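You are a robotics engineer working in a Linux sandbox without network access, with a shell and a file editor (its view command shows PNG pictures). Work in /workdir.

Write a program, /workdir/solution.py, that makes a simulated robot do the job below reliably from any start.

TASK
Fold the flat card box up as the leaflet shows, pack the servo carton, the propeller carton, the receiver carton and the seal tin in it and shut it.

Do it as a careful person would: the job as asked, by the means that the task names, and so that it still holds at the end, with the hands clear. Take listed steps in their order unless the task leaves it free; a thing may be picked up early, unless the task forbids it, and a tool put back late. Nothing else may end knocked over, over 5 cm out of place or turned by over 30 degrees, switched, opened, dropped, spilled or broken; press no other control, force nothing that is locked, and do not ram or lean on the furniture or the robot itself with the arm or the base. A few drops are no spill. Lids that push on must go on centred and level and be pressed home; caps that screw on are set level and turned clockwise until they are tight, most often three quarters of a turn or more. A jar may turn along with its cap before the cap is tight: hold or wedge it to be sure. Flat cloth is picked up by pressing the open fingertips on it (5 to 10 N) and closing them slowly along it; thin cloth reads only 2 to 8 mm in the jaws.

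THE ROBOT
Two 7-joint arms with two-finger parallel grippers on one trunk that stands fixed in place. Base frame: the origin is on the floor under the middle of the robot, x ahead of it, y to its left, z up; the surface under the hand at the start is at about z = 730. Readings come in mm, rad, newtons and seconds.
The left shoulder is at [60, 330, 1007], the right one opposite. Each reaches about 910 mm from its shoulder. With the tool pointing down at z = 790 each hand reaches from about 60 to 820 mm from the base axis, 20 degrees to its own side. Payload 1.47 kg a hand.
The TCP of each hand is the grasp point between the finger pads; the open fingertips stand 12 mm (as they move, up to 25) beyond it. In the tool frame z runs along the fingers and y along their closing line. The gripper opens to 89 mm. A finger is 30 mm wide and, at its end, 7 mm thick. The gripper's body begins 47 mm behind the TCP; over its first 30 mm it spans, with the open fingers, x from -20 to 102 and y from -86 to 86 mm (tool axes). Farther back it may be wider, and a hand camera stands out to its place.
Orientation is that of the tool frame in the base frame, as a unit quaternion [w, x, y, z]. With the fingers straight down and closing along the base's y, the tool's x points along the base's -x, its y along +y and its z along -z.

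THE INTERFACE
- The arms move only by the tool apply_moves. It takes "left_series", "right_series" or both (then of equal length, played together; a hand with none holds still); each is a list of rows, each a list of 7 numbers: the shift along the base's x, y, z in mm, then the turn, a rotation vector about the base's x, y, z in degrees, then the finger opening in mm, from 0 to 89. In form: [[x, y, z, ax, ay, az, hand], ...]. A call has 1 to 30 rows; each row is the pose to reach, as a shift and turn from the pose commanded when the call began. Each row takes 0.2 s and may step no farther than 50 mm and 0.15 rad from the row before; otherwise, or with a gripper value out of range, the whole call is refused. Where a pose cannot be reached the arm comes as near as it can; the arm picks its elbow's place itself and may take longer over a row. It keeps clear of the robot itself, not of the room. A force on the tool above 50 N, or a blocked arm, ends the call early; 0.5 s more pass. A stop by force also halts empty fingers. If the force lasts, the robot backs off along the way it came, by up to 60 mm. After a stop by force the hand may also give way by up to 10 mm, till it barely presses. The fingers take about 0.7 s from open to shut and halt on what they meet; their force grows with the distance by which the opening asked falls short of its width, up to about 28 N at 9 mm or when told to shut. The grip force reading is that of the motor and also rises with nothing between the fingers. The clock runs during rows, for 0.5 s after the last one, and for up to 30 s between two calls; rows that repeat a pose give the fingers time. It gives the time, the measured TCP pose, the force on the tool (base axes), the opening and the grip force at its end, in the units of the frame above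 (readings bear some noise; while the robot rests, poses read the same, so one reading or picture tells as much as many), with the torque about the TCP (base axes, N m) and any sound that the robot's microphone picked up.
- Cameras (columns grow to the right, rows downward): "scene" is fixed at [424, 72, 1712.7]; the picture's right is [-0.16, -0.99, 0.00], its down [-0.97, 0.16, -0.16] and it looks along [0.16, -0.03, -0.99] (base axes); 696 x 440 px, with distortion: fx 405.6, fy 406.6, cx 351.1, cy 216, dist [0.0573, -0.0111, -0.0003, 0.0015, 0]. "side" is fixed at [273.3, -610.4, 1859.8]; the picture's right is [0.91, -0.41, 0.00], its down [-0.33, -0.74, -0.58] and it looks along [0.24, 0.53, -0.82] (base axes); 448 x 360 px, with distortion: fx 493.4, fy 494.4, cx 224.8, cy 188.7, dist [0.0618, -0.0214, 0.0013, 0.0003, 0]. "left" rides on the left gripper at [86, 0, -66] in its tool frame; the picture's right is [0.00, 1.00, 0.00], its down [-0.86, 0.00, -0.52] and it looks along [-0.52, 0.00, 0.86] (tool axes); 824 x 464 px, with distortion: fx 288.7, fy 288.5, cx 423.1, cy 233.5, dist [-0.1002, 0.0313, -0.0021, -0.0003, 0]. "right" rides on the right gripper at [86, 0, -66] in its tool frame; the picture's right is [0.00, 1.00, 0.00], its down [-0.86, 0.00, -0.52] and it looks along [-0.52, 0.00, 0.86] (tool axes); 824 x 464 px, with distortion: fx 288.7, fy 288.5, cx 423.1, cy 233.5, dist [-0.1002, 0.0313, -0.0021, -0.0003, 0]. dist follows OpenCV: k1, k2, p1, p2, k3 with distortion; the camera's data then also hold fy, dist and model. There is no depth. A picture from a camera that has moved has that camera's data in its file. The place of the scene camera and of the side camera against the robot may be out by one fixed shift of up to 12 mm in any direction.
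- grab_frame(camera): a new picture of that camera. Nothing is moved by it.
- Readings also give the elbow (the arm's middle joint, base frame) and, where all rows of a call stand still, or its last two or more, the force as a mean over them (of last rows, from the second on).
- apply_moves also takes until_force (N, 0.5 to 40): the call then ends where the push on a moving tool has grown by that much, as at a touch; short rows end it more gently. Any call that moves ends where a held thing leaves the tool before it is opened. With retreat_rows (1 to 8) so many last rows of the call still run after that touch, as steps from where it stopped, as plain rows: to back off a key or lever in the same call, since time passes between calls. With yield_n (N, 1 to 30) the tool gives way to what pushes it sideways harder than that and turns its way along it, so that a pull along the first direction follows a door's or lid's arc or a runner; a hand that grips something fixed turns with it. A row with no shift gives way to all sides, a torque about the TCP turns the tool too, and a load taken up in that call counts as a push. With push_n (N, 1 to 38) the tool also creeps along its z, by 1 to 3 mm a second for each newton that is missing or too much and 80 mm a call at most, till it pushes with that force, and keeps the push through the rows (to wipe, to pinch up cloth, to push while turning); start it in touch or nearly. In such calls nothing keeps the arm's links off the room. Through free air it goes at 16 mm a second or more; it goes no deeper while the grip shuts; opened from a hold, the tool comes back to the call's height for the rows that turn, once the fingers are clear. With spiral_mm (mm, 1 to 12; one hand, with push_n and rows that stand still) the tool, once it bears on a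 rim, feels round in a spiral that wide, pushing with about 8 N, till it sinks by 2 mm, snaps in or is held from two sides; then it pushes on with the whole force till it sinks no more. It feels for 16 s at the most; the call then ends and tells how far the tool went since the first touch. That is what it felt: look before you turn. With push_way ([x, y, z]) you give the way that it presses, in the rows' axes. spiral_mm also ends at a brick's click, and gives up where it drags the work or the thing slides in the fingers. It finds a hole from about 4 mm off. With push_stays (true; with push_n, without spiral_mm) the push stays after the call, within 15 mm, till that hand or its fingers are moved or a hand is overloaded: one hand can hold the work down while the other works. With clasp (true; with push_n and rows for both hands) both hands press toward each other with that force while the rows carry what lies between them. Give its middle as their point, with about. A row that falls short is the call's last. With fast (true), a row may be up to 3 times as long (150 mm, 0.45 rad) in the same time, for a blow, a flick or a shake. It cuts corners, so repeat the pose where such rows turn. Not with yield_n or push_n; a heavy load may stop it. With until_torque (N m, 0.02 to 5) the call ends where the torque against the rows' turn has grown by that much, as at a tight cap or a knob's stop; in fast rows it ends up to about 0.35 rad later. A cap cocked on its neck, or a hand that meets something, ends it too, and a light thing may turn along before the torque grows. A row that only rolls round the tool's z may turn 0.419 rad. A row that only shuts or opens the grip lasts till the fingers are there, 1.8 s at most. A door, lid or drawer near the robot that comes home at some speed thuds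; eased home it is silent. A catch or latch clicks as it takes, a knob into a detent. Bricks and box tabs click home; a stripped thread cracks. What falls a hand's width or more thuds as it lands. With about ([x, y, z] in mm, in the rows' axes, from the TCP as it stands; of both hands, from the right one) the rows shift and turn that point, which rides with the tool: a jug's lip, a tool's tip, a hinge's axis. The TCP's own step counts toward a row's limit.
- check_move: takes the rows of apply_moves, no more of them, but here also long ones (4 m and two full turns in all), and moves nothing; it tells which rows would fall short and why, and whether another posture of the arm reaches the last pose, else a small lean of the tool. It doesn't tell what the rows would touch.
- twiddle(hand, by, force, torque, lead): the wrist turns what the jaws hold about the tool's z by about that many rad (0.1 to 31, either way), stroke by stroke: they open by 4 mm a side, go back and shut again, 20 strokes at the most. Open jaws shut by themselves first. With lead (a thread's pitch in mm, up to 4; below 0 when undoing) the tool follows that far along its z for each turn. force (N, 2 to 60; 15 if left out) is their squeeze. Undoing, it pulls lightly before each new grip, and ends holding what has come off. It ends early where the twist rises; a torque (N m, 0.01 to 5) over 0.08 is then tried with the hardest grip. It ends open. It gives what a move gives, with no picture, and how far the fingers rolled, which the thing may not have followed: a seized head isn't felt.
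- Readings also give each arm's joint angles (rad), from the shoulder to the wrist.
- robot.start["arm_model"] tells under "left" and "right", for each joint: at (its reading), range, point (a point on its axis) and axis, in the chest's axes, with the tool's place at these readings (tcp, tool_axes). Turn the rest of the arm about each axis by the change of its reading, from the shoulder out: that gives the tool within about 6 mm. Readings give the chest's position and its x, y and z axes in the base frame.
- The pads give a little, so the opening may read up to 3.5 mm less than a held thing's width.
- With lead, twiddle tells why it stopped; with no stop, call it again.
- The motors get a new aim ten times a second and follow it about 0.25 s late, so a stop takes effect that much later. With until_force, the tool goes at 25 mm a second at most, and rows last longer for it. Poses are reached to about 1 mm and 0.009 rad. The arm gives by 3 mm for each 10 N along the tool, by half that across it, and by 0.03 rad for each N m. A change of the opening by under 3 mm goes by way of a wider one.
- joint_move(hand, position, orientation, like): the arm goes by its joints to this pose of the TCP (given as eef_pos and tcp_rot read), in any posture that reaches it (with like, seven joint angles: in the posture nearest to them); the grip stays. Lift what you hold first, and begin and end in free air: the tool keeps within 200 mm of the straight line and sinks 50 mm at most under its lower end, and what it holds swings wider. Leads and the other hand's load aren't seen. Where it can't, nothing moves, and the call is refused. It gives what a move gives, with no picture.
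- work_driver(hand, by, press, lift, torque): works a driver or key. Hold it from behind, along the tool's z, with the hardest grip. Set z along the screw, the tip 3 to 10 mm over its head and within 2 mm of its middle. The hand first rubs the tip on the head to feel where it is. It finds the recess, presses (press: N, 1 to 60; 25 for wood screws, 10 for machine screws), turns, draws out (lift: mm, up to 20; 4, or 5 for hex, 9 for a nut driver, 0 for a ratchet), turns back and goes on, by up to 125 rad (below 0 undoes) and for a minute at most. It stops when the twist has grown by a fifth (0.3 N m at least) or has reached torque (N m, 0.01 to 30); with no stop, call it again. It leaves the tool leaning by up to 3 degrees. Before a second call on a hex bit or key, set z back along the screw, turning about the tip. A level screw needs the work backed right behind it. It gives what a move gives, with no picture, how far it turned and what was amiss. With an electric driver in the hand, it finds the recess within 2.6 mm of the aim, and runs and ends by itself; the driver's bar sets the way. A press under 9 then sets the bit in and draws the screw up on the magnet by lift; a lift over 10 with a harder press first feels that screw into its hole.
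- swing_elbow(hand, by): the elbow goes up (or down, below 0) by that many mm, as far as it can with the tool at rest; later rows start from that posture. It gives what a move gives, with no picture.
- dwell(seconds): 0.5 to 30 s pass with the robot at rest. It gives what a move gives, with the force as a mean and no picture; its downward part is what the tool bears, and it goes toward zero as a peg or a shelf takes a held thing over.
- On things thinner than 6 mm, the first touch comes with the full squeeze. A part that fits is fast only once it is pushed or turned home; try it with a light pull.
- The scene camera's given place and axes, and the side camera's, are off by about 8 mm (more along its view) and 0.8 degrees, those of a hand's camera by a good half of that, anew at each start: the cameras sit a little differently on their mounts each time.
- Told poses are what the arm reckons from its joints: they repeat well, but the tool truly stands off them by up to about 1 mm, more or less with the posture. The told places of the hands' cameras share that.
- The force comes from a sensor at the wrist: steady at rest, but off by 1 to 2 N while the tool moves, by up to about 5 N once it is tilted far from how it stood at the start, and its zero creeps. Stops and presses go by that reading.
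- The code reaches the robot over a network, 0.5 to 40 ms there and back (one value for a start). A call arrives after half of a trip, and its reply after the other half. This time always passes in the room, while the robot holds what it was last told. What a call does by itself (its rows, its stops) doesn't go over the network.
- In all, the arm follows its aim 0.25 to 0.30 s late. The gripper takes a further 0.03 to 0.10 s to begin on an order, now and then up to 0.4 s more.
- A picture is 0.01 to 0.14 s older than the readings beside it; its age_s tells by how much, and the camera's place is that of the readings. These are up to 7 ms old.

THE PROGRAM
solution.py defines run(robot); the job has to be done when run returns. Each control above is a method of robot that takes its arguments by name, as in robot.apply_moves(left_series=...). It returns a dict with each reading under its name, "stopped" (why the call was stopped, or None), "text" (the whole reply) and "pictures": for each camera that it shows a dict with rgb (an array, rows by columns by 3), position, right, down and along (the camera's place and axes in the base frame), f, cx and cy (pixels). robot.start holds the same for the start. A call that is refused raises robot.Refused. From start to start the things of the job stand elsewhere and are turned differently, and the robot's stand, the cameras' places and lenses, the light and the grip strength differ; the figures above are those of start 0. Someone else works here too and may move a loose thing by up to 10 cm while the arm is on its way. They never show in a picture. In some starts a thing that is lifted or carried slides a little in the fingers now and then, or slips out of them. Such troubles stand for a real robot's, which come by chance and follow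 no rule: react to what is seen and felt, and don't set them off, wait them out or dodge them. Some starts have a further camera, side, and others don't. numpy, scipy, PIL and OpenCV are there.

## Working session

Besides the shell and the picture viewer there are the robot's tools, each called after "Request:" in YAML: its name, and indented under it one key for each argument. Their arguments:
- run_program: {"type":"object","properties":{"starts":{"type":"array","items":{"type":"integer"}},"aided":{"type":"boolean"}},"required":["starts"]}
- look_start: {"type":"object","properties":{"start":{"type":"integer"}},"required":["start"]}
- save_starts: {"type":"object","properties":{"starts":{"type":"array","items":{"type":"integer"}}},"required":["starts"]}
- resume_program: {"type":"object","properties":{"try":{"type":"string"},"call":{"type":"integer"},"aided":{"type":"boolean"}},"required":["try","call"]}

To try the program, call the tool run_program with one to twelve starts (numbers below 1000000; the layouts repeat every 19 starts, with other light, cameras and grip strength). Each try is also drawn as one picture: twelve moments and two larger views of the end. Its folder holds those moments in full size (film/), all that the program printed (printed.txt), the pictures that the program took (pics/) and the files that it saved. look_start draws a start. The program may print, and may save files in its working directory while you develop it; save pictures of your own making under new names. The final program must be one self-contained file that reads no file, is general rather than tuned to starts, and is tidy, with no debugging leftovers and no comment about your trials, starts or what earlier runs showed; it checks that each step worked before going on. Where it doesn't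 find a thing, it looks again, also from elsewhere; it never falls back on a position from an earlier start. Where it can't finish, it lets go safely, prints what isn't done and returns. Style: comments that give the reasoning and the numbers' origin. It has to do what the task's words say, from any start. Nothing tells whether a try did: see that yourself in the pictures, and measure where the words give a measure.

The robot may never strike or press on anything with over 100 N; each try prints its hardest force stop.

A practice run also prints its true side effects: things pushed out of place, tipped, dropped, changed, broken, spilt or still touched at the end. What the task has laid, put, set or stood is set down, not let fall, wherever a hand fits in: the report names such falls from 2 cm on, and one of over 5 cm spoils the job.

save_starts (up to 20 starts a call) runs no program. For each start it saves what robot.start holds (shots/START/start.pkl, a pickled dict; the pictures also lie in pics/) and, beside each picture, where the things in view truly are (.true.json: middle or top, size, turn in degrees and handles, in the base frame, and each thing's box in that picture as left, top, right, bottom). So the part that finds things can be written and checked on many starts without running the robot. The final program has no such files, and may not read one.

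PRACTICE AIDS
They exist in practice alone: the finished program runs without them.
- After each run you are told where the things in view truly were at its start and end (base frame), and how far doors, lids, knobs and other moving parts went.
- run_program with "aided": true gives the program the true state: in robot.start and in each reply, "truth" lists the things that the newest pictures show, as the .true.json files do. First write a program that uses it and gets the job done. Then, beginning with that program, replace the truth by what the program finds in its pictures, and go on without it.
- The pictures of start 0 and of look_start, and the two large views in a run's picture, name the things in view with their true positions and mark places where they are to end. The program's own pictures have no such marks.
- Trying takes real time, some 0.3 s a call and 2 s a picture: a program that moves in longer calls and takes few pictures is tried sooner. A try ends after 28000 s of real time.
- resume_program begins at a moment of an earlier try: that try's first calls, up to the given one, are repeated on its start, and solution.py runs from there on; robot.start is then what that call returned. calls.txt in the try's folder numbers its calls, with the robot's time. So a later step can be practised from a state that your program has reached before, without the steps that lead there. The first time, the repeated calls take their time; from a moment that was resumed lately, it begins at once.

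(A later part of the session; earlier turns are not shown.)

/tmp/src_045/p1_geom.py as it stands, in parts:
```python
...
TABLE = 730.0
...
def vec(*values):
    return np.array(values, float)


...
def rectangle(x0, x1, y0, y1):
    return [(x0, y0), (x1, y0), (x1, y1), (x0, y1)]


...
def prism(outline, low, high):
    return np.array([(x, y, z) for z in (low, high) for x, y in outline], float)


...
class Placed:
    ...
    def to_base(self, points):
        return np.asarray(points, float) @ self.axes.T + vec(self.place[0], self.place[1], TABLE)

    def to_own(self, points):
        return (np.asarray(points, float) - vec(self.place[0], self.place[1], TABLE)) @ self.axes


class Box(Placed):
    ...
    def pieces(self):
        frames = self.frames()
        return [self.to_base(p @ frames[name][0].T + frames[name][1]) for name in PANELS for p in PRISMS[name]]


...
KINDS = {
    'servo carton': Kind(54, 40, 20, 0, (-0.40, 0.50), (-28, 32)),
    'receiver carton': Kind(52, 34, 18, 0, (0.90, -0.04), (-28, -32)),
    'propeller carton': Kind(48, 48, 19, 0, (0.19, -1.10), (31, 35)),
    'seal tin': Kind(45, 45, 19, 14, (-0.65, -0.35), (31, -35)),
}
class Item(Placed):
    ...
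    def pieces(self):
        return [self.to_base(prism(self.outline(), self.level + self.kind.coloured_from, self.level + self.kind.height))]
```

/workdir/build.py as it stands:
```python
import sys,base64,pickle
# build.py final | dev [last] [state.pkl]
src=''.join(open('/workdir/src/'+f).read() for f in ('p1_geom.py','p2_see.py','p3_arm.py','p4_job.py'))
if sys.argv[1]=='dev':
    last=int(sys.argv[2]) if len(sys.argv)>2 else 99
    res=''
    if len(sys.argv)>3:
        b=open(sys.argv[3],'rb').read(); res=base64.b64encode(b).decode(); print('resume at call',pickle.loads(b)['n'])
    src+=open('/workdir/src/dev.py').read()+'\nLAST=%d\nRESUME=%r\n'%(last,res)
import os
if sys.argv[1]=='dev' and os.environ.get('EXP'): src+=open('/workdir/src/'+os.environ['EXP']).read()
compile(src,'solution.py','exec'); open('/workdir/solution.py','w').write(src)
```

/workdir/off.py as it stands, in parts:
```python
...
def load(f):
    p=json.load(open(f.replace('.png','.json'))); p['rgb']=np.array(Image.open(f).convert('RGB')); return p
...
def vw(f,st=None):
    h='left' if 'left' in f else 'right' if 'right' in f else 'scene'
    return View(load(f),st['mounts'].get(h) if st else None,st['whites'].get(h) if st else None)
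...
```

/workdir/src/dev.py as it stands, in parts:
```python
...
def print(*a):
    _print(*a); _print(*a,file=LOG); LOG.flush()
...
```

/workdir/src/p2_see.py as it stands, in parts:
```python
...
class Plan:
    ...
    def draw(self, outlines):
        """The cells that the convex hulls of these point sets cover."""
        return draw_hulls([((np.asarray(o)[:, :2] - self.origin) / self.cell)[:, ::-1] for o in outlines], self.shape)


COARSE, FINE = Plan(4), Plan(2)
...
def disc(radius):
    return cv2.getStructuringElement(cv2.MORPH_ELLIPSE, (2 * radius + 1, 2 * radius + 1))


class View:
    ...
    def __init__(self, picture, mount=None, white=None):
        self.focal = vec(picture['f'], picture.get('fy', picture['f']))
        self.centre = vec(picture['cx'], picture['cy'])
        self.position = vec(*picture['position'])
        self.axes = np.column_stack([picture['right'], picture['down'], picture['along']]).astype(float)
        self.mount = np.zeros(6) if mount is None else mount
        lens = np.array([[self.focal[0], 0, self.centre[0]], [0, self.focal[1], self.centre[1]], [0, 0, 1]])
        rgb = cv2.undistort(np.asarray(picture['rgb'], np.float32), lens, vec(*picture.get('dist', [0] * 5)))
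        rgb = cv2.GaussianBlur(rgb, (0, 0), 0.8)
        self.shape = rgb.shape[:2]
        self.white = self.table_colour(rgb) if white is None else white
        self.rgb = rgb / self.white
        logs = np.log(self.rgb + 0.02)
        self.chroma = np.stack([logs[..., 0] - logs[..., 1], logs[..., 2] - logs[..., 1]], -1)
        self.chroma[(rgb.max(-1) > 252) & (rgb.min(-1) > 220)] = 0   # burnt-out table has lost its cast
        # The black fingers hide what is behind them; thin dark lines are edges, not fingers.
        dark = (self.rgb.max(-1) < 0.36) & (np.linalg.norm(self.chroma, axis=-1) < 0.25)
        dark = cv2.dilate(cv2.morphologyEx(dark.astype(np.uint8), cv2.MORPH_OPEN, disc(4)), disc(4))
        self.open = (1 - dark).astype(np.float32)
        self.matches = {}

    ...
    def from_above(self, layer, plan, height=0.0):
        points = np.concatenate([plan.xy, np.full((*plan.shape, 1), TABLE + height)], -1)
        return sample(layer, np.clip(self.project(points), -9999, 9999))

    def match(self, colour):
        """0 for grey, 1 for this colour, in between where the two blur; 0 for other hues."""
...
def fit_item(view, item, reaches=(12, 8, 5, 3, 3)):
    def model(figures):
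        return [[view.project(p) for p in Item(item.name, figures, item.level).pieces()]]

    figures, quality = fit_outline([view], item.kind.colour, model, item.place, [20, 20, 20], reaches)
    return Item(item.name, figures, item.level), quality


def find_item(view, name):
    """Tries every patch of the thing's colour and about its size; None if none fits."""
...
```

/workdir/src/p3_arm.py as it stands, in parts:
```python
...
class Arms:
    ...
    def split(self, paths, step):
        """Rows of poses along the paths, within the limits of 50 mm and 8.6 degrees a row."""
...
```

```bash
cd /workdir; sed -n 400,800p src/p4_job.py
```

```text
                distance, height, lean = contact * c + HALF_CARD * s + PAD_HALF, contact * s + HALF_CARD * (1 - c), 0
            else:   # a pad's round end does, once the bar behind it is clear
                distance = contact * c + (HALF_CARD + PAD_END) * s + PAD_END + np.interp(angle, [90, 125], [FINGER - PAD, 0])
                height = contact * s + HALF_CARD - (HALF_CARD + PAD_END) * c - PAD_END
                lean = np.interp(angle, [90, 130], [0, 10])
            return self.at(hinge + distance * out + (table + height) * UP, hand_axes(camera, lean, panel.heading))

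        angle = self.box.angles[name]
        if angle < 45:
            table = self.feel_table(hand, lambda z: hook(length + 8, z))
            if angle < 8:
                self.arms.go(hand, hook(length - 4, table), step=2, hold=2)
                hinge = hinge + ((self.tip(hand, narrow) - hinge) @ out + 0.3 - length) * out
                # The arm's give turns 8.5 mm of overlap into about 11 N on the edge.
                arc = [(length - 8.5) * vec(*cos_sin(a)) for a in steps(0, 45, 3)]
                self.arms.go(hand, hook(length - 8.5, table), step=2, hold=1)
                self.arms.go(hand, *(hook(d, table + z) for d, z in arc), hold=1)
                self.arms.go(hand, hook(length + 10, 35), step=8)
                self.arms.go(hand, hook(length + 10, table + 1), step=8)
            self.arms.go(hand, hook(length, table + 1), hook(length - 3, table + 2), step=6, hold=1)
            self.arms.go(hand, *(hook(length * cos_sin(a)[0] - 3, length * cos_sin(a)[1] - 8) for a in steps(15, 55, 5)))
            angle = 60
        else:
            angle = min(angle - 10, 85)
            clear = self.box.axes @ out * 10
            self.arms.travel({hand: shifted(push(angle), clear + 50 * UP)}, LOOK_HEIGHT - 20)
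            self.arms.go(hand, shifted(push(angle), clear), step=15)
        self.arms.go(hand, *(push(a) for a in steps(angle, over, 8)), step=10, hold=2)
        self.arms.wait(25)   # the crease goes on setting while it is held
        self.arms.go(hand, *(push(a) for a in steps(over, 90, 10)), shifted(push(90), self.box.axes @ out * 22), hold=1)

    def fold(self, name, least, over, worker, pinning, *crease, x=0.0):
        """Creases a panel, farther each time, till it stands at the least angle by itself."""
        def action(attempt):
            self.pin(OTHER[worker], *pinning)
            self.crease(worker, name, *crease, min(over + 6 * attempt * (self.box.angles[name] > 45), 168))
            self.release(worker)

        self.until(f'the {name} is not folded', lambda: self.box.angles[name] >= least, action,
                   [{name: angle} for angle in range(0, 126, 5)], x)

    def fold_sides(self):
        # A crease keeps about 0.6 of the angle that it was bent to. The sides should not
        # pass square, or the inner wall and the wings would land on them.
        for hand in (RIGHT, LEFT):
            sign = SIGN[hand]
            self.fold(hand + ' side', 80, 155, hand, ((0, -58 * sign), -90 * sign, 15), 48.4, 0, 90 * sign, 90 * sign)
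            self.box.angles.update({hand + ' front ear': -10, hand + ' back ear': -10})   # they lag behind their side
            if hand == RIGHT:   # now there is a wall to take it by
                self.move_box(self.places['tray'])

    def sweep_ear(self, hand, end, over):
        """The shut fingers go round the ear's upright hinge, outside it, and press it past square."""
        sign = SIGN[hand]
        # Pressing an ear over bends its side back out to about 82 degrees.
        side = turn((1, 0, 0), sign * (min(self.box.angles[hand + ' side'], 82) - 90))

        def pose(angle, spare=0.0, height=13.0):
            c, s = cos_sin(angle)
            point = vec(end * 73.3, 0, height) + 36 * vec(end * c, -sign * s, 0)
            point += (HALF_CARD + finger_reach(s, c) + spare) * vec(end * s, sign * c, 0)
            return self.at(vec(0, sign * HALF_WIDTH, HALF_CARD) + side @ point, side @ hand_axes(0))

        start = self.box.angles[hand + (' back ear' if end > 0 else ' front ear')] - 15
        self.arms.travel({hand: pose(start, 9, 70)}, 75)
        if self.arms.go(hand, pose(start, 9), step=10, until_force=8):
            raise Failed('the fingers came down on an ear')
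        self.arms.go(hand, *(pose(a) for a in steps(start, over, 10)), hold=2)
        self.arms.wait(6)
        self.arms.go(hand, *(pose(a) for a in steps(over, 70, 10)), pose(70, 5), pose(70, 5, 75))

    def fold_ears(self):
        for hand, sign in SIGN.items():
            ears = {hand + ' back ear': 1, hand + ' front ear': -1}

            def action(attempt):
                self.pin(OTHER[hand], (0, -58 * sign), -90 * sign, 15)
                for name, end in ears.items():
                    if self.box.angles[name] < 70:
                        self.sweep_ear(hand, end, 152 + 4 * attempt)
                self.release(hand)

            angles = (-10, 15, 35, 55, 70, 85, 100)
            self.until(f'the {hand} ears are not folded in', lambda: min(self.box.angles[e] for e in ears) >= 70, action,
                       [dict(zip(ears, (a, b))) for a in angles for b in angles])

    # ------------------------------------------------------------ the front wall

    @staticmethod
    def on_inner_wall(wall, top, inner, along, off=HALF_CARD):
        """(x, z) of a point this far along the inner wall and off its middle plane, outward."""
        point = vec(-HALF_LENGTH, HALF_CARD)
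        for angle, length in ((wall, WALL), (wall + top, WALL_TOP), (wall + top + inner, along)):
            c, s = cos_sin(angle)
            point = point + length * vec(-c, s)
        return point - off * vec(s, c)

    def curl_front(self):
        """Front wall, wall top and inner wall share a bend and so spring back flat from a
        small one; the edge must not be let go. One finger lifts a tab by friction, then the
        hand rolls so that the other finger's tip is well under the edge and takes over."""
        opening, apart = 45, 45 + PAD

        def pose(x, z, second=False, roll=0.0, yaw=0.0):
            # The first finger meets the middle of the left tab, the second the edge between the tabs.
            return self.at((x, 40 - apart * second, z), turn(UP, yaw) @ hand_axes(0, roll, -90), opening,
                           (PAD_HALF, apart * (second - 0.5), 0))

        table = self.feel_table(RIGHT, lambda z: pose(-187, z))
        self.arms.go(RIGHT, pose(-175, table), step=2, hold=2)
        error = self.tip(RIGHT, (PAD_HALF, 0, 0))[0] - 0.3 + 179
        # The three creases bend by 1 : 0.9 : 0.85, as their distances from the edge do.
        arc = [self.on_inner_wall(a, 0.9 * a, 0.85 * a, INNER_WALL + TAB) + vec(error + 5.5, table) for a in range(9)]
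        self.arms.go(RIGHT, pose(*arc[0]), step=2, hold=1)
        self.arms.go(RIGHT, *(pose(*point) for point in arc[1:]), hold=2)
        self.arms.go(RIGHT, *(pose(*arc[-1], roll=roll) for roll in steps(3, 15, 3)), hold=1)
        self.arms.go(RIGHT, *(pose(*arc[-1], roll=15, yaw=yaw) for yaw in steps(2, 8, 2)), hold=1)
        arc = [self.on_inner_wall(a, 0.8 * a, 0.7 * a, INNER_WALL) + vec(error + 4, -14) for a in steps(12, 48, 6)]
        self.arms.go(RIGHT, *(pose(*point, True, 15, 8) for point in arc), step=4, hold=2)
        self.arms.go(RIGHT, pose(-200, 75, True, 15), step=10)

    def raise_front(self):
        """Stands the curled wall up. The open fingers end with one outside the front wall and
        one on the inner wall. They tilt only as they move off from the robot, since the left
        shoulder may be near."""
        def pose(x, z, tilt, finger=1):
            return self.at((x, PINCH_Y, z), hand_axes(-90, tilt, 180), 45, (0, -finger * (22.5 + PAD_END), PAD_END))

        self.arms.travel({RIGHT: pose(-195, 113, 0)}, 100)
        self.check_place(RIGHT, [{}] + CURLED)   # the box creeps a few mm under the curling
        if self.box.angles['wall top'] + self.box.angles['inner wall'] < 55:   # the inner wall sticks up, and is pushed along
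            path = [pose(-195, 33, 0)] + [pose(*self.on_inner_wall(wall, bend / 2, bend / 2, 36, HALF_CARD + PAD_END), tilt)
                                          for wall, bend, tilt in ((25, 16, 8), (45, 25, 14), (70, 38, 20), (90, 50, 20), (90, 70, 20))]
        else:   # it was rolled before and points inward, so the outer finger has to push
            path = [pose(-150, 100, 20, -1)]
            for wall in steps(self.box.angles['front wall'] - 10, 90, 8):
                c, s = cos_sin(wall)
                path.append(pose(-HALF_LENGTH - 46 * c - 5 * s, HALF_CARD + 46 * s - 5 * c, np.interp(wall, [50, 90], [35, 20]), -1))
        self.arms.go(RIGHT, path[0], step=20)
        self.arms.go(RIGHT, *path[1:], step=6)

    def roll_front(self):
        """The inner finger pushes the inner wall over and down, till the two fingers pinch the double wall."""
        def pose(bend):
            # The finger works toward the edge, for the most leverage in the pinch.
            along, tilt = np.interp(bend, [100, 150], [36, 41]), np.interp(bend, [90, 150], [20, 6])
            x, z = self.on_inner_wall(90, bend / 2, bend / 2, along, HALF_CARD + PAD_END)
            opening = (x + HALF_LENGTH + HALF_CARD + PAD_END) / cos_sin(tilt)[0] - PAD
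            return self.at((x, PINCH_Y, z), hand_axes(-90, tilt, 180), opening, (0, -opening / 2 - PAD_END, PAD_END))

        def pinch(x, z, opening=0):
            return self.at((x, PINCH_Y, z), hand_axes(-90), opening)

        self.arms.go(RIGHT, *(pose(bend) for bend in steps(90, 150, 10)), step=3, hold=2)
        self.arms.go(RIGHT, pinch(-70, 15, 22), step=3, hold=1)
        # The tabs drag on the floor before they reach their slots. A pull toward the robot
        # adds to the grip, and each new grip, low down, takes them a little farther.
        self.arms.go(RIGHT, pinch(-76, 15), step=3, hold=3)
        for _ in range(6):
            if self.arms.width(RIGHT) < 10.5:   # the double wall is 9.7 mm thick
                return
            self.arms.go(RIGHT, pinch(-72, 9, self.arms.width(RIGHT) + 2), hold=2)
            self.arms.go(RIGHT, pinch(-77, 9), hold=3)
        if self.arms.width(RIGHT) > 12:
            raise Failed('the inner wall does not come up to the front wall')

    def seat_tabs(self):
        """The right hand keeps the tabs over their slots, with a light grip and no pull. The
        left leaves its pin and presses on the wall top, leaning away from the other hand."""
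        def pose(x, y, z):
            return self.at((x, y, z), hand_axes(0, 45, 90), 0, (0, -PAD_END, PAD_END))

        self.arms.go(RIGHT, self.arms.measured(RIGHT)._replace(opening=6), hold=1)
        self.withdraw(LEFT)
        x = self.tip(RIGHT)[0]
        self.arms.go(LEFT, pose(50, 75, 100), pose(x, 65, 85), step=25, hold=1)
        self.arms.sync(LEFT)
        self.arms.go(LEFT, pose(x, 60, 59), step=8, hold=1)   # 4 mm over the wall
        for push in (18, 26, 34):
            self.arms.go(LEFT, self.arms.aim[LEFT], hold=5, push_n=push, push_stays=True, push_way=[0, 0, -1])
            if 'click' in self.arms.heard:
                break
        self.arms.grip(RIGHT, 25)

    def fold_front(self):
        def done():
            return self.box.angles['front wall'] > 85 and 'click' in self.arms.heard

        def action(_):
            self.pin(LEFT, (45, 0), 0, 22)   # leaning as far as the back ears allow
            if self.box.angles['front wall'] < 12:
                self.curl_front()
            self.raise_front()
            self.roll_front()
            self.seat_tabs()
            self.release(RIGHT)

        self.arms.heard = ''
        self.until('the front wall is not locked', done, action, CURLED + [ROLLED])

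    # ------------------------------------------------------------ the lid

    def fold_back(self):
        """The back wall is too short to hook with the lid on it. Instead the lid is pinned
        and the tray is tipped up on end about the same crease."""
        def pose(angle, overlap):
            c, s = cos_sin(angle)
            radius = 2 * HALF_LENGTH + HALF_CARD + PAD_END - overlap
            return self.at((HALF_LENGTH - radius * c + 35 * s, -45, HALF_CARD + radius * s + 35 * c),
                           hand_axes(-90, 10 * c, 180), 0, (0, -PAD_END, PAD_END))

        def action(_):
            self.pin(LEFT, (205, 58), 90, 20)
            start = self.box.angles['tray']
            self.arms.travel({RIGHT: pose(start, -15)}, LOOK_HEIGHT - 20)
            self.arms.go(RIGHT, pose(start, 3), step=3, hold=1)
            self.arms.go(RIGHT, *(pose(a, np.interp(a, [0, 30], [3, 5])) for a in steps(start, 90, 3)), hold=2)
            self.arms.wait(20)
            self.arms.go(RIGHT, *(pose(a, 3) for a in steps(85, 35, 5)), pose(35, -25), hold=1)
            self.release(RIGHT)

        self.move_box(self.places['lid'])
        self.until('the back wall is not creased', lambda: self.box.angles['tray'] > 28, action,
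                   [{'tray': angle} for angle in range(0, 71, 4)], 100)

    def fold_lid(self):
        # The wings must stand square or more, or they land on the sides. The camera is inward
        # for the hook, clear of whatever stands beside the box, and then turns out of the way.
        self.fold('right wing', 88, 162, RIGHT, ((205, 58), 90, 20), 39.5, vec(200, 0, 0), 90, 0, x=130)
        self.fold('left wing', 88, 162, LEFT, ((170, -50), -90, 25, 60), 39.5, vec(195, 0, 0), -90, 0, x=130)
        # The flap must stay short of square: its rubbing on the front wall keeps the lid shut.
        self.fold('flap', 55, 130, LEFT, ((170, -50), -90, 25, 60), 39.8, vec(0, 35, 0), 0, 0, x=130)
        self.move_box(self.places['lid'], lay_flat=True)

    # ------------------------------------------------------------ packing and shutting

    def check_packing(self):
        """Looks into the box from right over it. What was not set in its slot stays to be
        packed, unless it has fallen into the box where the fingers cannot get at it."""
        self.arms.travel({RIGHT: self.at((0, 26, 150), hand_axes(-90), OPEN)}, LOOK_HEIGHT)
        view, loose = self.view(RIGHT), []
        inside = FINE.draw([self.box.to_base(prism(rectangle(-66, 70, -80, 80), 0, 0))]) > 0
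        for name, kind in KINDS.items():
            item, quality = fit_item(view, Item(name, (*self.box.to_base((*kind.slot, 0))[:2], self.box.place[2]), 3))
            if quality > 0.6 and name not in self.loose:
                self.items[name] = item
                continue
            area = (view.from_above(view.match(kind.colour), FINE, kind.height)[inside] > 0.7).sum() * FINE.cell ** 2
            fallen_in = area > 0.25 * kind.length * kind.width
            item = find_item(view, name)
            if item:
                item.level = 3 * fallen_in
                self.items[name] = item
            if not fallen_in or (item and self.plan_grasp(item).cost < TOUCHING):
                loose.append(name)
        self.loose = loose

    def pack_one(self, name):
        grasp = self.pick(name)
        if not grasp.packs:   # it is set down where it can be taken the right way
            self.park(grasp)
            return
        x, y = KINDS[name].slot

        def goal(across):
            return Item(name, (*self.box.to_base((x, across, 0))[:2], self.box.place[2] - camera_heading(grasp.axes)), 3)

        self.bring(grasp, goal(LANE))
        try:
            self.check_place(LEFT)
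        except Failed:
            self.park(grasp._replace(item=goal(LANE)))
            raise
        self.carry(grasp, *(self.grasp_pose(grasp, goal(across), 0, OVER_WALL) for across in (-150, -150, y)))
        self.put(grasp, goal(y))
        self.loose.remove(name)

    def pack(self):
        self.find_items(KINDS)
        for _ in range(2 * TRIES):
            try:
                self.bring_back()
                self.arms.travel({LEFT: self.lookout(LEFT, y=240)})
                for _ in range(3 * len(KINDS)):
                    if self.loose:
                        self.pack_one(min(self.loose, key=lambda name: self.plan_grasp(self.items[name]).cost))
            except Failed as trouble:
                self.recover(trouble)
                self.look()
                self.arms.travel({LEFT: self.lookout(LEFT, y=240)})
            self.check_packing()
            if not self.loose:
                return
        raise Failed('not packed: ' + ', '.join(self.loose))

    def shut_lid(self, _):
        """The left hand pushes the lid up and over while the right keeps the box from sliding.
        Then the right tucks the flap in behind the front wall, and presses the lid home."""
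        far_corner, near_corner = (-PAD_HALF, 0, 0), (PAD_HALF, 0, 0)

        def on_lid(back, lid, along, off=0.0):
            c, s = cos_sin(back + lid)
            return vec(HALF_LENGTH, HALF_CARD) + WALL * vec(*cos_sin(back)) + along * vec(c, s) + (HALF_CARD + off) * vec(s, -c)

        def left(back, lid, along=110.0, off=0.0):
            x, z = on_lid(back, lid, along, off)
            if back + lid < 90:   # till it is upright the lid's end runs up the fingers' side
                x, z = on_lid(back, lid, LID_LENGTH, -HALF_CARD) + vec(HALF_CARD + off, -30)
            return self.at((x, 0, z), hand_axes(0), 0, far_corner)

        def right(x, z, touch=far_corner):
            return self.at((x, 0, z), hand_axes(180, 20), 0, touch)

        def on_flap(lid, flap):
            c, s = cos_sin(90 + lid + flap)
            x, z = on_lid(90, lid, LID_LENGTH, -HALF_CARD) + 30 * vec(c, s) + HALF_CARD * vec(s, -c)
            return right(x, max(z, 59))   # 59 keeps the tips over the front wall

        self.bring_back()
        back = self.box.angles['back wall']
        self.arms.travel({RIGHT: self.at((-110, -150, LOOK_HEIGHT), hand_axes(180))})
        self.arms.travel({RIGHT: right(-100, 35)}, 110)
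        self.check_place(LEFT)
        self.arms.travel({LEFT: left(back, 0, off=30)}, LOOK_HEIGHT)
        self.arms.go(RIGHT, right(-79, 35), step=8, hold=1)
        self.arms.go(LEFT, *(left(*shape) for shape in ((back, 0), (60, 2), (80, 6), (90, 15), (90, 30), (90, 45))),
                     left(90, 50, 85), left(90, 55, 55), step=8, hold=1)
        self.arms.go(RIGHT, right(-110, 35), right(-110, 105), hold=1)
        self.arms.go(LEFT, left(90, 63, 55), step=4, hold=1)
        self.arms.go(RIGHT, *(on_flap(63, a) for a in steps(40, 105, 5)), step=8, hold=1)
        lids = (68, 72, 76, 80)
        self.arms.move({LEFT: [left(90, a, 55) for a in lids], RIGHT: [on_flap(a, min(105, 182 - a)) for a in lids]}, step=2, hold=1)
        self.arms.go(RIGHT, right(-90, 62), right(-110, 100), step=10)
        self.arms.go(LEFT, *(left(90, a, 55) for a in (84, 87, 90)), step=1.5, hold=1)
        self.arms.go(RIGHT, right(-60, 100, near_corner), right(-60, 62, near_corner), hold=1)
        self.arms.go(RIGHT, right(-60, 49, near_corner), step=2, hold=2)
        self.arms.go(LEFT, left(90, 90, 55, 80), step=10)
        self.arms.wait(10)
        self.arms.go(RIGHT, right(-60, 60, near_corner), step=3)
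        self.arms.go(RIGHT, right(-60, 120, near_corner), self.at((-110, -150, LOOK_HEIGHT), hand_axes(180)))

    def shut(self):
        self.move_box(self.places['shut'])
        shapes = [{'back wall': back, 'lid': lid} for back in (45, 60, 75, 89) for lid in (0, 15, 30, 45, 60, 70, 80, 85, 90)]
        self.until('the lid is not shut', lambda: self.box.angles['back wall'] + self.box.angles['lid'] > 174, self.shut_lid, shapes)


STEPS = ((Job.survey, 'finding the things'), (Job.make_room, 'making room'),
         (Job.fold_sides, 'folding the sides'), (Job.fold_ears, 'folding the ears'), (Job.fold_front, 'folding the front wall'),
         (Job.fold_back, 'folding the back wall'), (Job.fold_lid, 'folding the wings and the flap'),
         (Job.pack, 'packing'), (Job.shut, 'shutting the lid'))


def run(robot):
    job = Job(robot)
    for number, (step, _) in enumerate(STEPS):
        try:
            step(job)
        except (Failed, robot.Refused) as trouble:
            print(f'Stopped: {trouble}. Not done:', ', '.join(text for _, text in STEPS[number:]))
            for hand in SIGN:
                try:
                    job.withdraw(hand)
                except (Failed, robot.Refused):
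                    print(f'The {hand} hand could not be taken clear.')
            return
    print('The box is folded, packed and shut.')
```

```bash
cd /workdir; cat src/dev.py; cat off.py; cat lg.py; ls runs | tail -40
```

```text
# ======== development overlay (not part of the final program)
import pickle, base64, time, traceback, sys
np.set_printoptions(precision=1, suppress=True, linewidth=200, legacy="1.25")
SH={'left side':'LS','right side':'RS','front wall':'FW','back wall':'BW','left back ear':'LBE','left front ear':'LFE','right front ear':'RFE','right back ear':'RBE','wall top':'WT','inner wall':'IW','lid':'LID','lid flap':'FL','left lid wing':'LW','right lid wing':'RW','flap':'FL','left wing':'LW','right wing':'RW','tray':'TR'}
class Spy:
    def __init__(s,r,n=0): s._r=r; s.n=n; s.start=r.start; s.Refused=r.Refused; s.truth={}; s.t=0; s.job=None; s.upd(r.start); s.prev=''
    def upd(s,rep):
        T=rep.get('truth')
        if isinstance(T,dict): T=T['things']
        for t in T or []: s.truth[t['name'].replace('flat card box','').strip()]=t
        s.t=rep.get('t',s.t)
    def __getattr__(s,name):
        f=getattr(s._r,name)
        def g(**kw):
            if s.n>1000 or time.time()-T0>7000: note('CAP'); raise SystemError('cap')
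            s.n+=1; rep=f(**kw); s.upd(rep)
            fr=sys._getframe(1); names=[]
            while fr:
                if fr.f_code.co_name not in ('move','go','travel','grip','<lambda>','run','g','_look','until','action','wait','view','_w') and 'self' in fr.f_locals: names.append('%s:%d'%(fr.f_code.co_name,fr.f_lineno))
                fr=fr.f_back
            if name!='grab_frame':
                o='   #%d %.0fs %s'%(s.n,s.t,names[0] if names else name)
                for h in SIGN:
                    if h+'_series' in kw and s.job and s.job.box is not None:
                        w,x,y,z=rep[h+'_tcp_rot']; R=Rotation.from_quat([x,y,z,w]).as_matrix(); wd=rep[h+'_gripper_width']
                        p=s.job.box.to_own(vec(*rep[h+'_eef_pos'])+R[:,2]*tip_length(wd))
                        o+=' %s%s w%.0f F%s'%(h[0].upper(),p,wd,vec(*rep.get(h+'_mean force',rep[h+'_contact_force']))@s.job.box.axes)
                tr=s.tline()
                if tr!=s.prev: o+='  || '+' '.join(x for x in tr.split() if x not in s.prev.split()); s.prev=tr
                if rep.get('heard'): o+=' HEARD '+str(rep['heard'])
                if rep.get('stopped') and "row's line" not in rep['stopped']: o+=' STOP '+rep['stopped'][:110]
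                for k,v in rep.items():
                    if 'out of reach' in k: o+=' SHORT %s %s'%(k[:5],str(v)[:150])
                LOG.write(o+'\n'); LOG.flush()
            return rep
        return g
    def tplace(s):
        b=s.truth.get('')
        if not b: return None
        p=vec(*b['centre'][:2],wrap(b['yaw']+90))
        if b['tilt']>2 and 'back wall' in s.truth: p[:2]=vec(*s.truth['back wall']['pivot'][:2])-76.5*heading(p[2])[:2]
        return p
    def tline(s):
        p=s.tplace()
        if p is None: return ''
        return '(%.0f,%.0f,%.0f) t%s '%(*p,s.truth['']['tilt'])+' '.join('%s=%.0f'%(SH[n],s.truth[n]['now']) for n in SH if n in s.truth and abs(s.truth[n]['now'])>0.5)
LOG=open('log.txt','w'); T0=time.time()
_print=print
def print(*a):
    _print(*a); _print(*a,file=LOG); LOG.flush()
def note(*a): _print(*a,file=LOG); LOG.flush()
_fit_box=fit_box; QUAL=[0]
def fit_box(*a):
    b,q=_fit_box(*a); QUAL[0]=q; return b,q
def _wrap(name,after):
    f=getattr(Job,name)
    def _w(self,*a,**k):
        try: return f(self,*a,**k)
        finally: after(self,name,a)
    setattr(Job,name,_w)
def _boxline(j,name,a):
    tp=j.robot.tplace()
    note('%s #%d q%.2f %s err %s'%(name,j.robot.n,QUAL[0],j.box.place,None if tp is None else j.box.place-tp),*(['%s=%.0f'%(SH[n],v) for n,v in j.box.angles.items() if v] if name!='check_place' else []),*(['\n      truth',j.robot.tline()] if name!='check_place' and tp is not None else []))
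def _items(j,name,a):
    T=j.robot.truth
    note(name,'#%d'%j.robot.n,*['%s %s%s'%(n[:4],i.place,' e%s'%(i.place[:2]-T[n]['centre'][:2]) if n in T else '') for n,i in j.items.items()])
_wrap('look',_boxline); _wrap('check_place',_boxline); _wrap('find_items',_items); _wrap('pick',_items); _wrap('check_packing',lambda j,n,a:(_items(j,n,a),note('loose',j.loose)))
_wrap('plan_places',lambda j,n,a:(_boxline(j,n,a),note('edge',a[0],j.places,j.mounts,j.whites)))
def run(robot):
    t0=time.time()
    state=pickle.loads(base64.b64decode(RESUME)) if RESUME else None
    r=Spy(robot,state['n'] if state else 0)
    if state: r.start=r.dwell(seconds=0.5)
    job=Job(r); r.job=job; first=0
    if state:
        first=state['step']
        for k in ('mounts','whites','free_table','places'): setattr(job,k,state[k])
        job.station=state.get('station',None if first<3 else job.places['tray' if first<6 else 'lid']); job.loose=state.get('loose',list(KINDS) if first<8 else [])
        job.box=Box(*state['box']); job.items={n:Item(n,*v) for n,v in state['items'].items()}
    for number,(step,text) in list(enumerate(STEPS))[first:LAST]:
        if number:
            st={k:getattr(job,k) for k in ('mounts','whites','free_table','places','station','loose')}
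            st.update(n=r.n,step=number,box=(job.box.place,job.box.angles),items={n:(i.place,i.level) for n,i in job.items.items()})
            pickle.dump(st,open('state%d.pkl'%number,'wb'))
        note('==== %d %s  call %d  t=%.0f real %.0f'%(number,text,r.n,r.t,time.time()-t0))
        try: step(job)
        except (Failed,robot.Refused) as e:
            print('Stopped in',text,':',e); note(traceback.format_exc())
            for h in SIGN: job.withdraw(h)
            break
    else: print('ALL DONE')
    print('end calls %d t=%.0f real %.0f'%(r.n,r.t,time.time()-t0),r.tline())
import sys,time,pickle,glob,json
from PIL import Image
exec(''.join(open('/workdir/src/'+f).read() for f in ('p1_geom.py','p2_see.py','p3_arm.py','p4_job.py')))
np.set_printoptions(precision=2,suppress=True,linewidth=200,legacy='1.25')
def load(f):
    p=json.load(open(f.replace('.png','.json'))); p['rgb']=np.array(Image.open(f).convert('RGB')); return p
def state(run,k=1): return pickle.load(open(glob.glob(f'/workdir/runs/{run}*')[0]+f'/state{k}.pkl','rb'))
def vw(f,st=None):
    h='left' if 'left' in f else 'right' if 'right' in f else 'scene'
    return View(load(f),st['mounts'].get(h) if st else None,st['whites'].get(h) if st else None)
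def overlay(v,thing,colour=CARD_COLOUR,s=1):
    im=np.clip(v.rgb*190,0,255).astype(np.uint8); im=cv2.resize(im,None,fx=s,fy=s,interpolation=cv2.INTER_CUBIC)
    P=[v.project(p) for p in thing.pieces()]
    e,w,n,d=find_edges(v,colour,P,3); pts=(np.vstack(P)[e]*w[...,None]).sum(1)
    for p,dd in zip(pts,d): cv2.circle(im,tuple(np.round((p+.5)*s-.5).astype(int)),1,(0,255,0) if abs(dd)<2 else (255,0,0),-1)
    return im[::-1,::-1]
def save(ims,cols,f='/tmp/m1.png'):
    h=max(i.shape[0] for i in ims); w=max(i.shape[1] for i in ims)
    W=np.zeros((h*((len(ims)+cols-1)//cols),w*cols,3),np.uint8)
    for j,i in enumerate(ims): W[j//cols*h:j//cols*h+i.shape[0],j%cols*w:j%cols*w+i.shape[1]]=i
    Image.fromarray(W).save(f)
import sys,glob,re
# lg.py run [first section] [last section] [-s summary]
a=[x for x in sys.argv[1:] if x!='-s']; summ='-s' in sys.argv
for d in sorted(glob.glob('/workdir/runs/%s*'%a[0] if not a[0].endswith('/') else '/workdir/runs/'+a[0][:-1])):
    lo=int(a[1]) if len(a)>1 else 0; hi=int(a[2]) if len(a)>2 else (lo if len(a)>1 else 99); sec=0
    print('#####',d[14:])
    for l in open(d+'/log.txt'):
        if l.startswith('===='): sec=int(l.split()[1])
        if not lo<=sec<=hi or re.match(r'  File|    [a-z]|\s+[~^]|Traceback|<run_path|\s*$',l): continue
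        if summ and (l.startswith('   #') and not re.search('SHORT|HEARD|passed its|blocked',l) or l.startswith(('check_place','pick '))): continue
        print(re.sub(r' +',' ',l.rstrip()).replace('[ ','[').replace(' ]',']')[:230])
024_start0
025_start0
026_start0
027_start0
028_start0
029_start0
030_start0
031_start0
032_start0
033_start0
034_start10
034_start15
035_start10
035_start15
036_start1
036_start11
036_start15
036_start17
036_start2
036_start9
037_start2
038_start11
039_start19
039_start20
039_start21
039_start22
039_start23
039_start24
039_start25
039_start28
039_start30
039_start32
039_start34
039_start36
040_start28
041_start28
042_start25
043_start25
044_start25
045_start25
```

```bash
cd /workdir; ls runs/039_start19 | head -30; ls runs/039_start19/pics | wc -l; ls runs/039_start19/pics | tail -30 | tr '\n' ' '; python3 lg.py 039_start19/ 7 7 | cut -c1-160 | tail -30
```

```text
calls.txt
film
film.png
log.txt
pics
printed.txt
solution.py
state1.pkl
state2.pkl
state3.pkl
state4.pkl
state5.pkl
state6.pkl
state7.pkl
state8.pkl
148
353_right.json 353_right.png 357_left.json 357_left.png 365_right.json 365_right.png 369_left.json 369_left.png 378_right.json 378_right.png 382_left.json 382_left.png 390_right.json 390_right.png 394_left.json 394_left.png 403_right.json 403_right.png 406_right.json 406_right.png 414_left.json 414_left.png 415_right.json 415_right.png 419_left.json 419_left.png 442_left.json 442_left.png 443_right.json 443_right.png  #328 782s put:826 R[31. 34.9 9.3] w47 F[0.7 1.2 0.5]
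 #329 784s put:827 R[31. 34.9 10.5] w55 F[0.6 1. 0.2]
 #330 785s put:828 R[31.3 35. 80.4] w55 F[0.5 1. -0.3]
 #331 786s pick:795 R[30.4 35.2 99.6] w55 F[0.4 1.1 0.]
 #332 790s pick:795 R[67.7 -279.8 54.1] w62 F[0.5 1. 0.3]
 #334 792s pick:811 R[67.2 -280.6 9.5] w62 F[0.6 0.9 0.2]
 #335 794s pick:812 R[68. -280.4 6.2] w40 F[0.5 0.9 0.3]
pick #335 serv [469.1 -165.8 -42.4] e[0.1 -0.8] rece [539.2 -108.4 -90.3] e[0.2 -0.4] prop [424. 148.9 1.5] e[1. -0.1] seal [425.8 78.9 -103.5] e[1.8 -1.1]
 #336 796s carry:819 R[-28.6 -175.1 34.4] w40 F[0.4 0.7 -0.6]
check_place #337 q1.00 [394. 113.3 1.5] err [-1. 0.3 -0.5]
 #338 799s carry:819 R[-28. 32.1 67.5] w40 F[0.7 0.8 -0.1]
 #339 800s carry:819 R[-28.5 32.5 16.4] w40 F[0.4 0.5 -0.4]
 #340 802s put:826 R[-28.2 32.7 9.4] w40 F[0.7 1.1 0.1]
 #341 804s put:827 R[-28.3 32.8 10.2] w47 F[0.7 0.9 0.2]
 #342 805s put:828 R[-28.3 31.7 79.1] w47 F[0.5 0.8 -0.1]
 #343 806s pick:795 R[-28.2 31.7 99.9] w47 F[0.8 0.6 0.4]
 #344 810s pick:795 R[138.9 -225.2 53.] w56 F[0.5 0.6 0.]
 #346 812s pick:811 R[139.9 -224.6 9.1] w56 F[0.6 0.8 0.1]
 #347 814s pick:812 R[139.9 -224.7 6.6] w34 F[0.6 0.8 0.3]
pick #347 serv [365.2 144.5 1.5] e[0.2 -0.5] rece [540.2 -107.9 -90.3] e[0.2 1.1] prop [424. 148.9 1.5] e[1. -0.1] seal [425.8 78.9 -103.5] e[1.8 -1.1]
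 #348 817s carry:819 R[-28.3 -175.5 34.6] w34 F[0.8 0.7 0.3]
check_place #349 q1.00 [394.3 113.5 1.5] err [-0.7 0.5 -0.5]
 #350 820s carry:819 R[-27.8 -32.1 67.1] w34 F[0.6 0.3 -0.3]
 #351 821s carry:819 R[-27.7 -32. 16.7] w34 F[0.7 0.8 0.4]
 #352 823s put:826 R[-27.6 -32.1 9.7] w34 F[0.6 0.7 0.6]
 #353 824s put:827 R[-27.6 -32.1 10.2] w40 F[0.6 0.8 0.2]
 #354 826s put:828 R[-27.7 -32.2 79.4] w40 F[0.5 0.6 0.4]
 #355 827s packed:1220 R[-28.2 -32.8 150.] w40 F[0.2 1. 0.2]
 #356 830s packed:1220 R[0.5 25.9 149.5] w89 F[0.6 0.9 0.2]
packed #357 serv [363.6 145.3 1.5] e[-1.4 0.3] rece [365.5 79.3 1.4] e[-1.5 -1.7] prop [421.9 148.6 1.8] e[-1.1 -0.4] seal [422.3 78.3 2.4] e[-1.7 -1.7]
```

```bash
cd /workdir; cat > /tmp/c1.py <<'EOF'
exec(open('/workdir/off.py').read())
import re,os
for d in sorted(glob.glob('/workdir/runs/039*')):
    log=open(d+'/log.txt').read()
    m=re.search(r'packed #(\d+)',log)
    run=d.split('/')[-1]
    if not os.path.exists(d+'/state8.pkl'): continue
    st=pickle.load(open(d+'/state8.pkl','rb'))
    fs=sorted(glob.glob(d+'/pics/*_right.png'))
    n=int(m.group(1))
    f=[x for x in fs if int(x.split('/')[-1][:3])>=n]
    # find the picture taken from right over the box
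    box=Box(*st['box'])
    best=None
    for x in fs[-8:]:
        p=json.load(open(x.replace('.png','.json')))
        o=box.to_own(vec(*p['position']))
        dd=np.linalg.norm(o-vec(0,-60,228))
        if best is None or dd<best[0]: best=dd,x
    v=vw(best[1],st)
    inside = FINE.draw([box.to_base(prism(rectangle(-66, 70, -80, 80), 0, 0))]) > 0
    o=run+' %.0f '%best[0]
    for name,kind in KINDS.items():
        item, quality = fit_item(v, Item(name, (*box.to_base((*kind.slot, 0))[:2], box.place[2]), 3))
        lay=v.from_above(v.match(kind.colour), FINE, kind.height)>0.7
        area=(lay[inside]).sum()*4
        own=cv2.dilate(FINE.draw(item.pieces()),disc(5))>0
        stray=(lay[inside&~own]).sum()*4
        o+=' | %s q%.2f a%.2f stray%.2f'%(name[:4],quality,area/kind.length/kind.width,stray/kind.length/kind.width)
    print(o)
EOF
python3 /tmp/c1.py
cat > /tmp/c2.py <<'EOF'
exec(open('/workdir/off.py').read())
import re,os
from multiprocessing import Pool
def one(d):
    out=[]
    log=open(d+'/log.txt').read()
    sts={k:pickle.load(open(d+'/state%d.pkl'%k,'rb')) for k in range(2,8) if os.path.exists(d+'/state%d.pkl'%k)}
    st=sts[2]; hi=sts[max(sts)]['n']
    tt=[]; seen={n:0 for n in KINDS}; cnt=0
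    for x in sorted(glob.glob(d+'/pics/*_right.png')):
        n=int(x.split('/')[-1][:3])
        if not st['n']+30<n<hi+30: continue
        p=json.load(open(x.replace('.png','.json')))
        if p['position'][2]<TABLE+250: continue
        v=vw(x,st); t=time.process_time(); cnt+=1
        for name in KINDS:
            it=find_item(v,name)
            if it:
                e=np.linalg.norm(it.place[:2]-st['items'][name][0][:2]); seen[name]+=1
                if e>5: out.append('%d %s %.0f %s'%(n,name[:4],e,it.place))
        tt.append(time.process_time()-t)
    return d[14:],cnt,list(seen.values()),'cpu %.2f'%np.mean(tt),out
with Pool(4) as P:
    for r in P.map(one,sorted(glob.glob('/workdir/runs/039*'))): print(*r)
EOF
nproc; time python3 /tmp/c2.py
```

```text
039_start19 1  | serv q0.87 a0.78 stray0.00 | rece q0.91 a0.83 stray0.00 | prop q0.74 a0.95 stray0.00 | seal q1.00 a0.62 stray0.00
039_start21 1  | serv q0.71 a0.73 stray0.00 | rece q0.77 a0.75 stray0.00 | prop q0.75 a1.11 stray0.00 | seal q1.00 a0.61 stray0.00
039_start22 1  | serv q0.70 a0.70 stray0.00 | rece q0.71 a0.79 stray0.00 | prop q0.61 a1.14 stray0.00 | seal q1.00 a0.59 stray0.00
039_start24 1  | serv q0.80 a0.74 stray0.00 | rece q0.78 a0.83 stray0.00 | prop q0.79 a1.11 stray0.00 | seal q1.00 a0.59 stray0.00
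039_start28 1  | serv q0.78 a0.75 stray0.00 | rece q0.79 a0.81 stray0.00 | prop q0.77 a1.10 stray0.00 | seal q1.00 a0.58 stray0.00
039_start30 1  | serv q1.00 a0.80 stray0.00 | rece q0.80 a0.84 stray0.00 | prop q0.73 a1.17 stray0.01 | seal q1.00 a0.64 stray0.00
039_start32 1  | serv q1.00 a0.78 stray0.00 | rece q0.91 a0.83 stray0.00 | prop q0.71 a1.00 stray0.00 | seal q1.00 a0.60 stray0.00
039_start34 1  | serv q0.79 a0.75 stray0.00 | rece q0.78 a0.79 stray0.00 | prop q0.75 a1.05 stray0.00 | seal q1.00 a0.58 stray0.00
2
039_start19 19 [1, 19, 19, 19] cpu 0.11 []
039_start20 19 [19, 1, 18, 18] cpu 0.11 []
039_start21 20 [1, 20, 20, 20] cpu 0.11 []
039_start22 20 [20, 20, 20, 16] cpu 0.11 []
039_start23 19 [1, 19, 19, 19] cpu 0.10 []
039_start24 19 [1, 19, 19, 19] cpu 0.10 []
039_start25 6 [0, 0, 6, 0] cpu 0.08 []
039_start28 25 [0, 24, 24, 1] cpu 0.09 []
039_start30 19 [19, 19, 19, 19] cpu 0.11 []
039_start32 19 [1, 2, 19, 19] cpu 0.09 []
039_start34 22 [14, 22, 21, 22] cpu 0.11 []
039_start36 6 [6, 0, 6, 6] cpu 0.10 []
real	0m22.531s
user	0m39.155s
sys	0m1.405s
```

```bash
cd /workdir; sed -i 's/            if quality > 0.6 and name not in self.loose:/            if quality > 0.45 and name not in self.loose:/' src/p4_job.py; python3 build.py dev
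```

```text
(no output)
```

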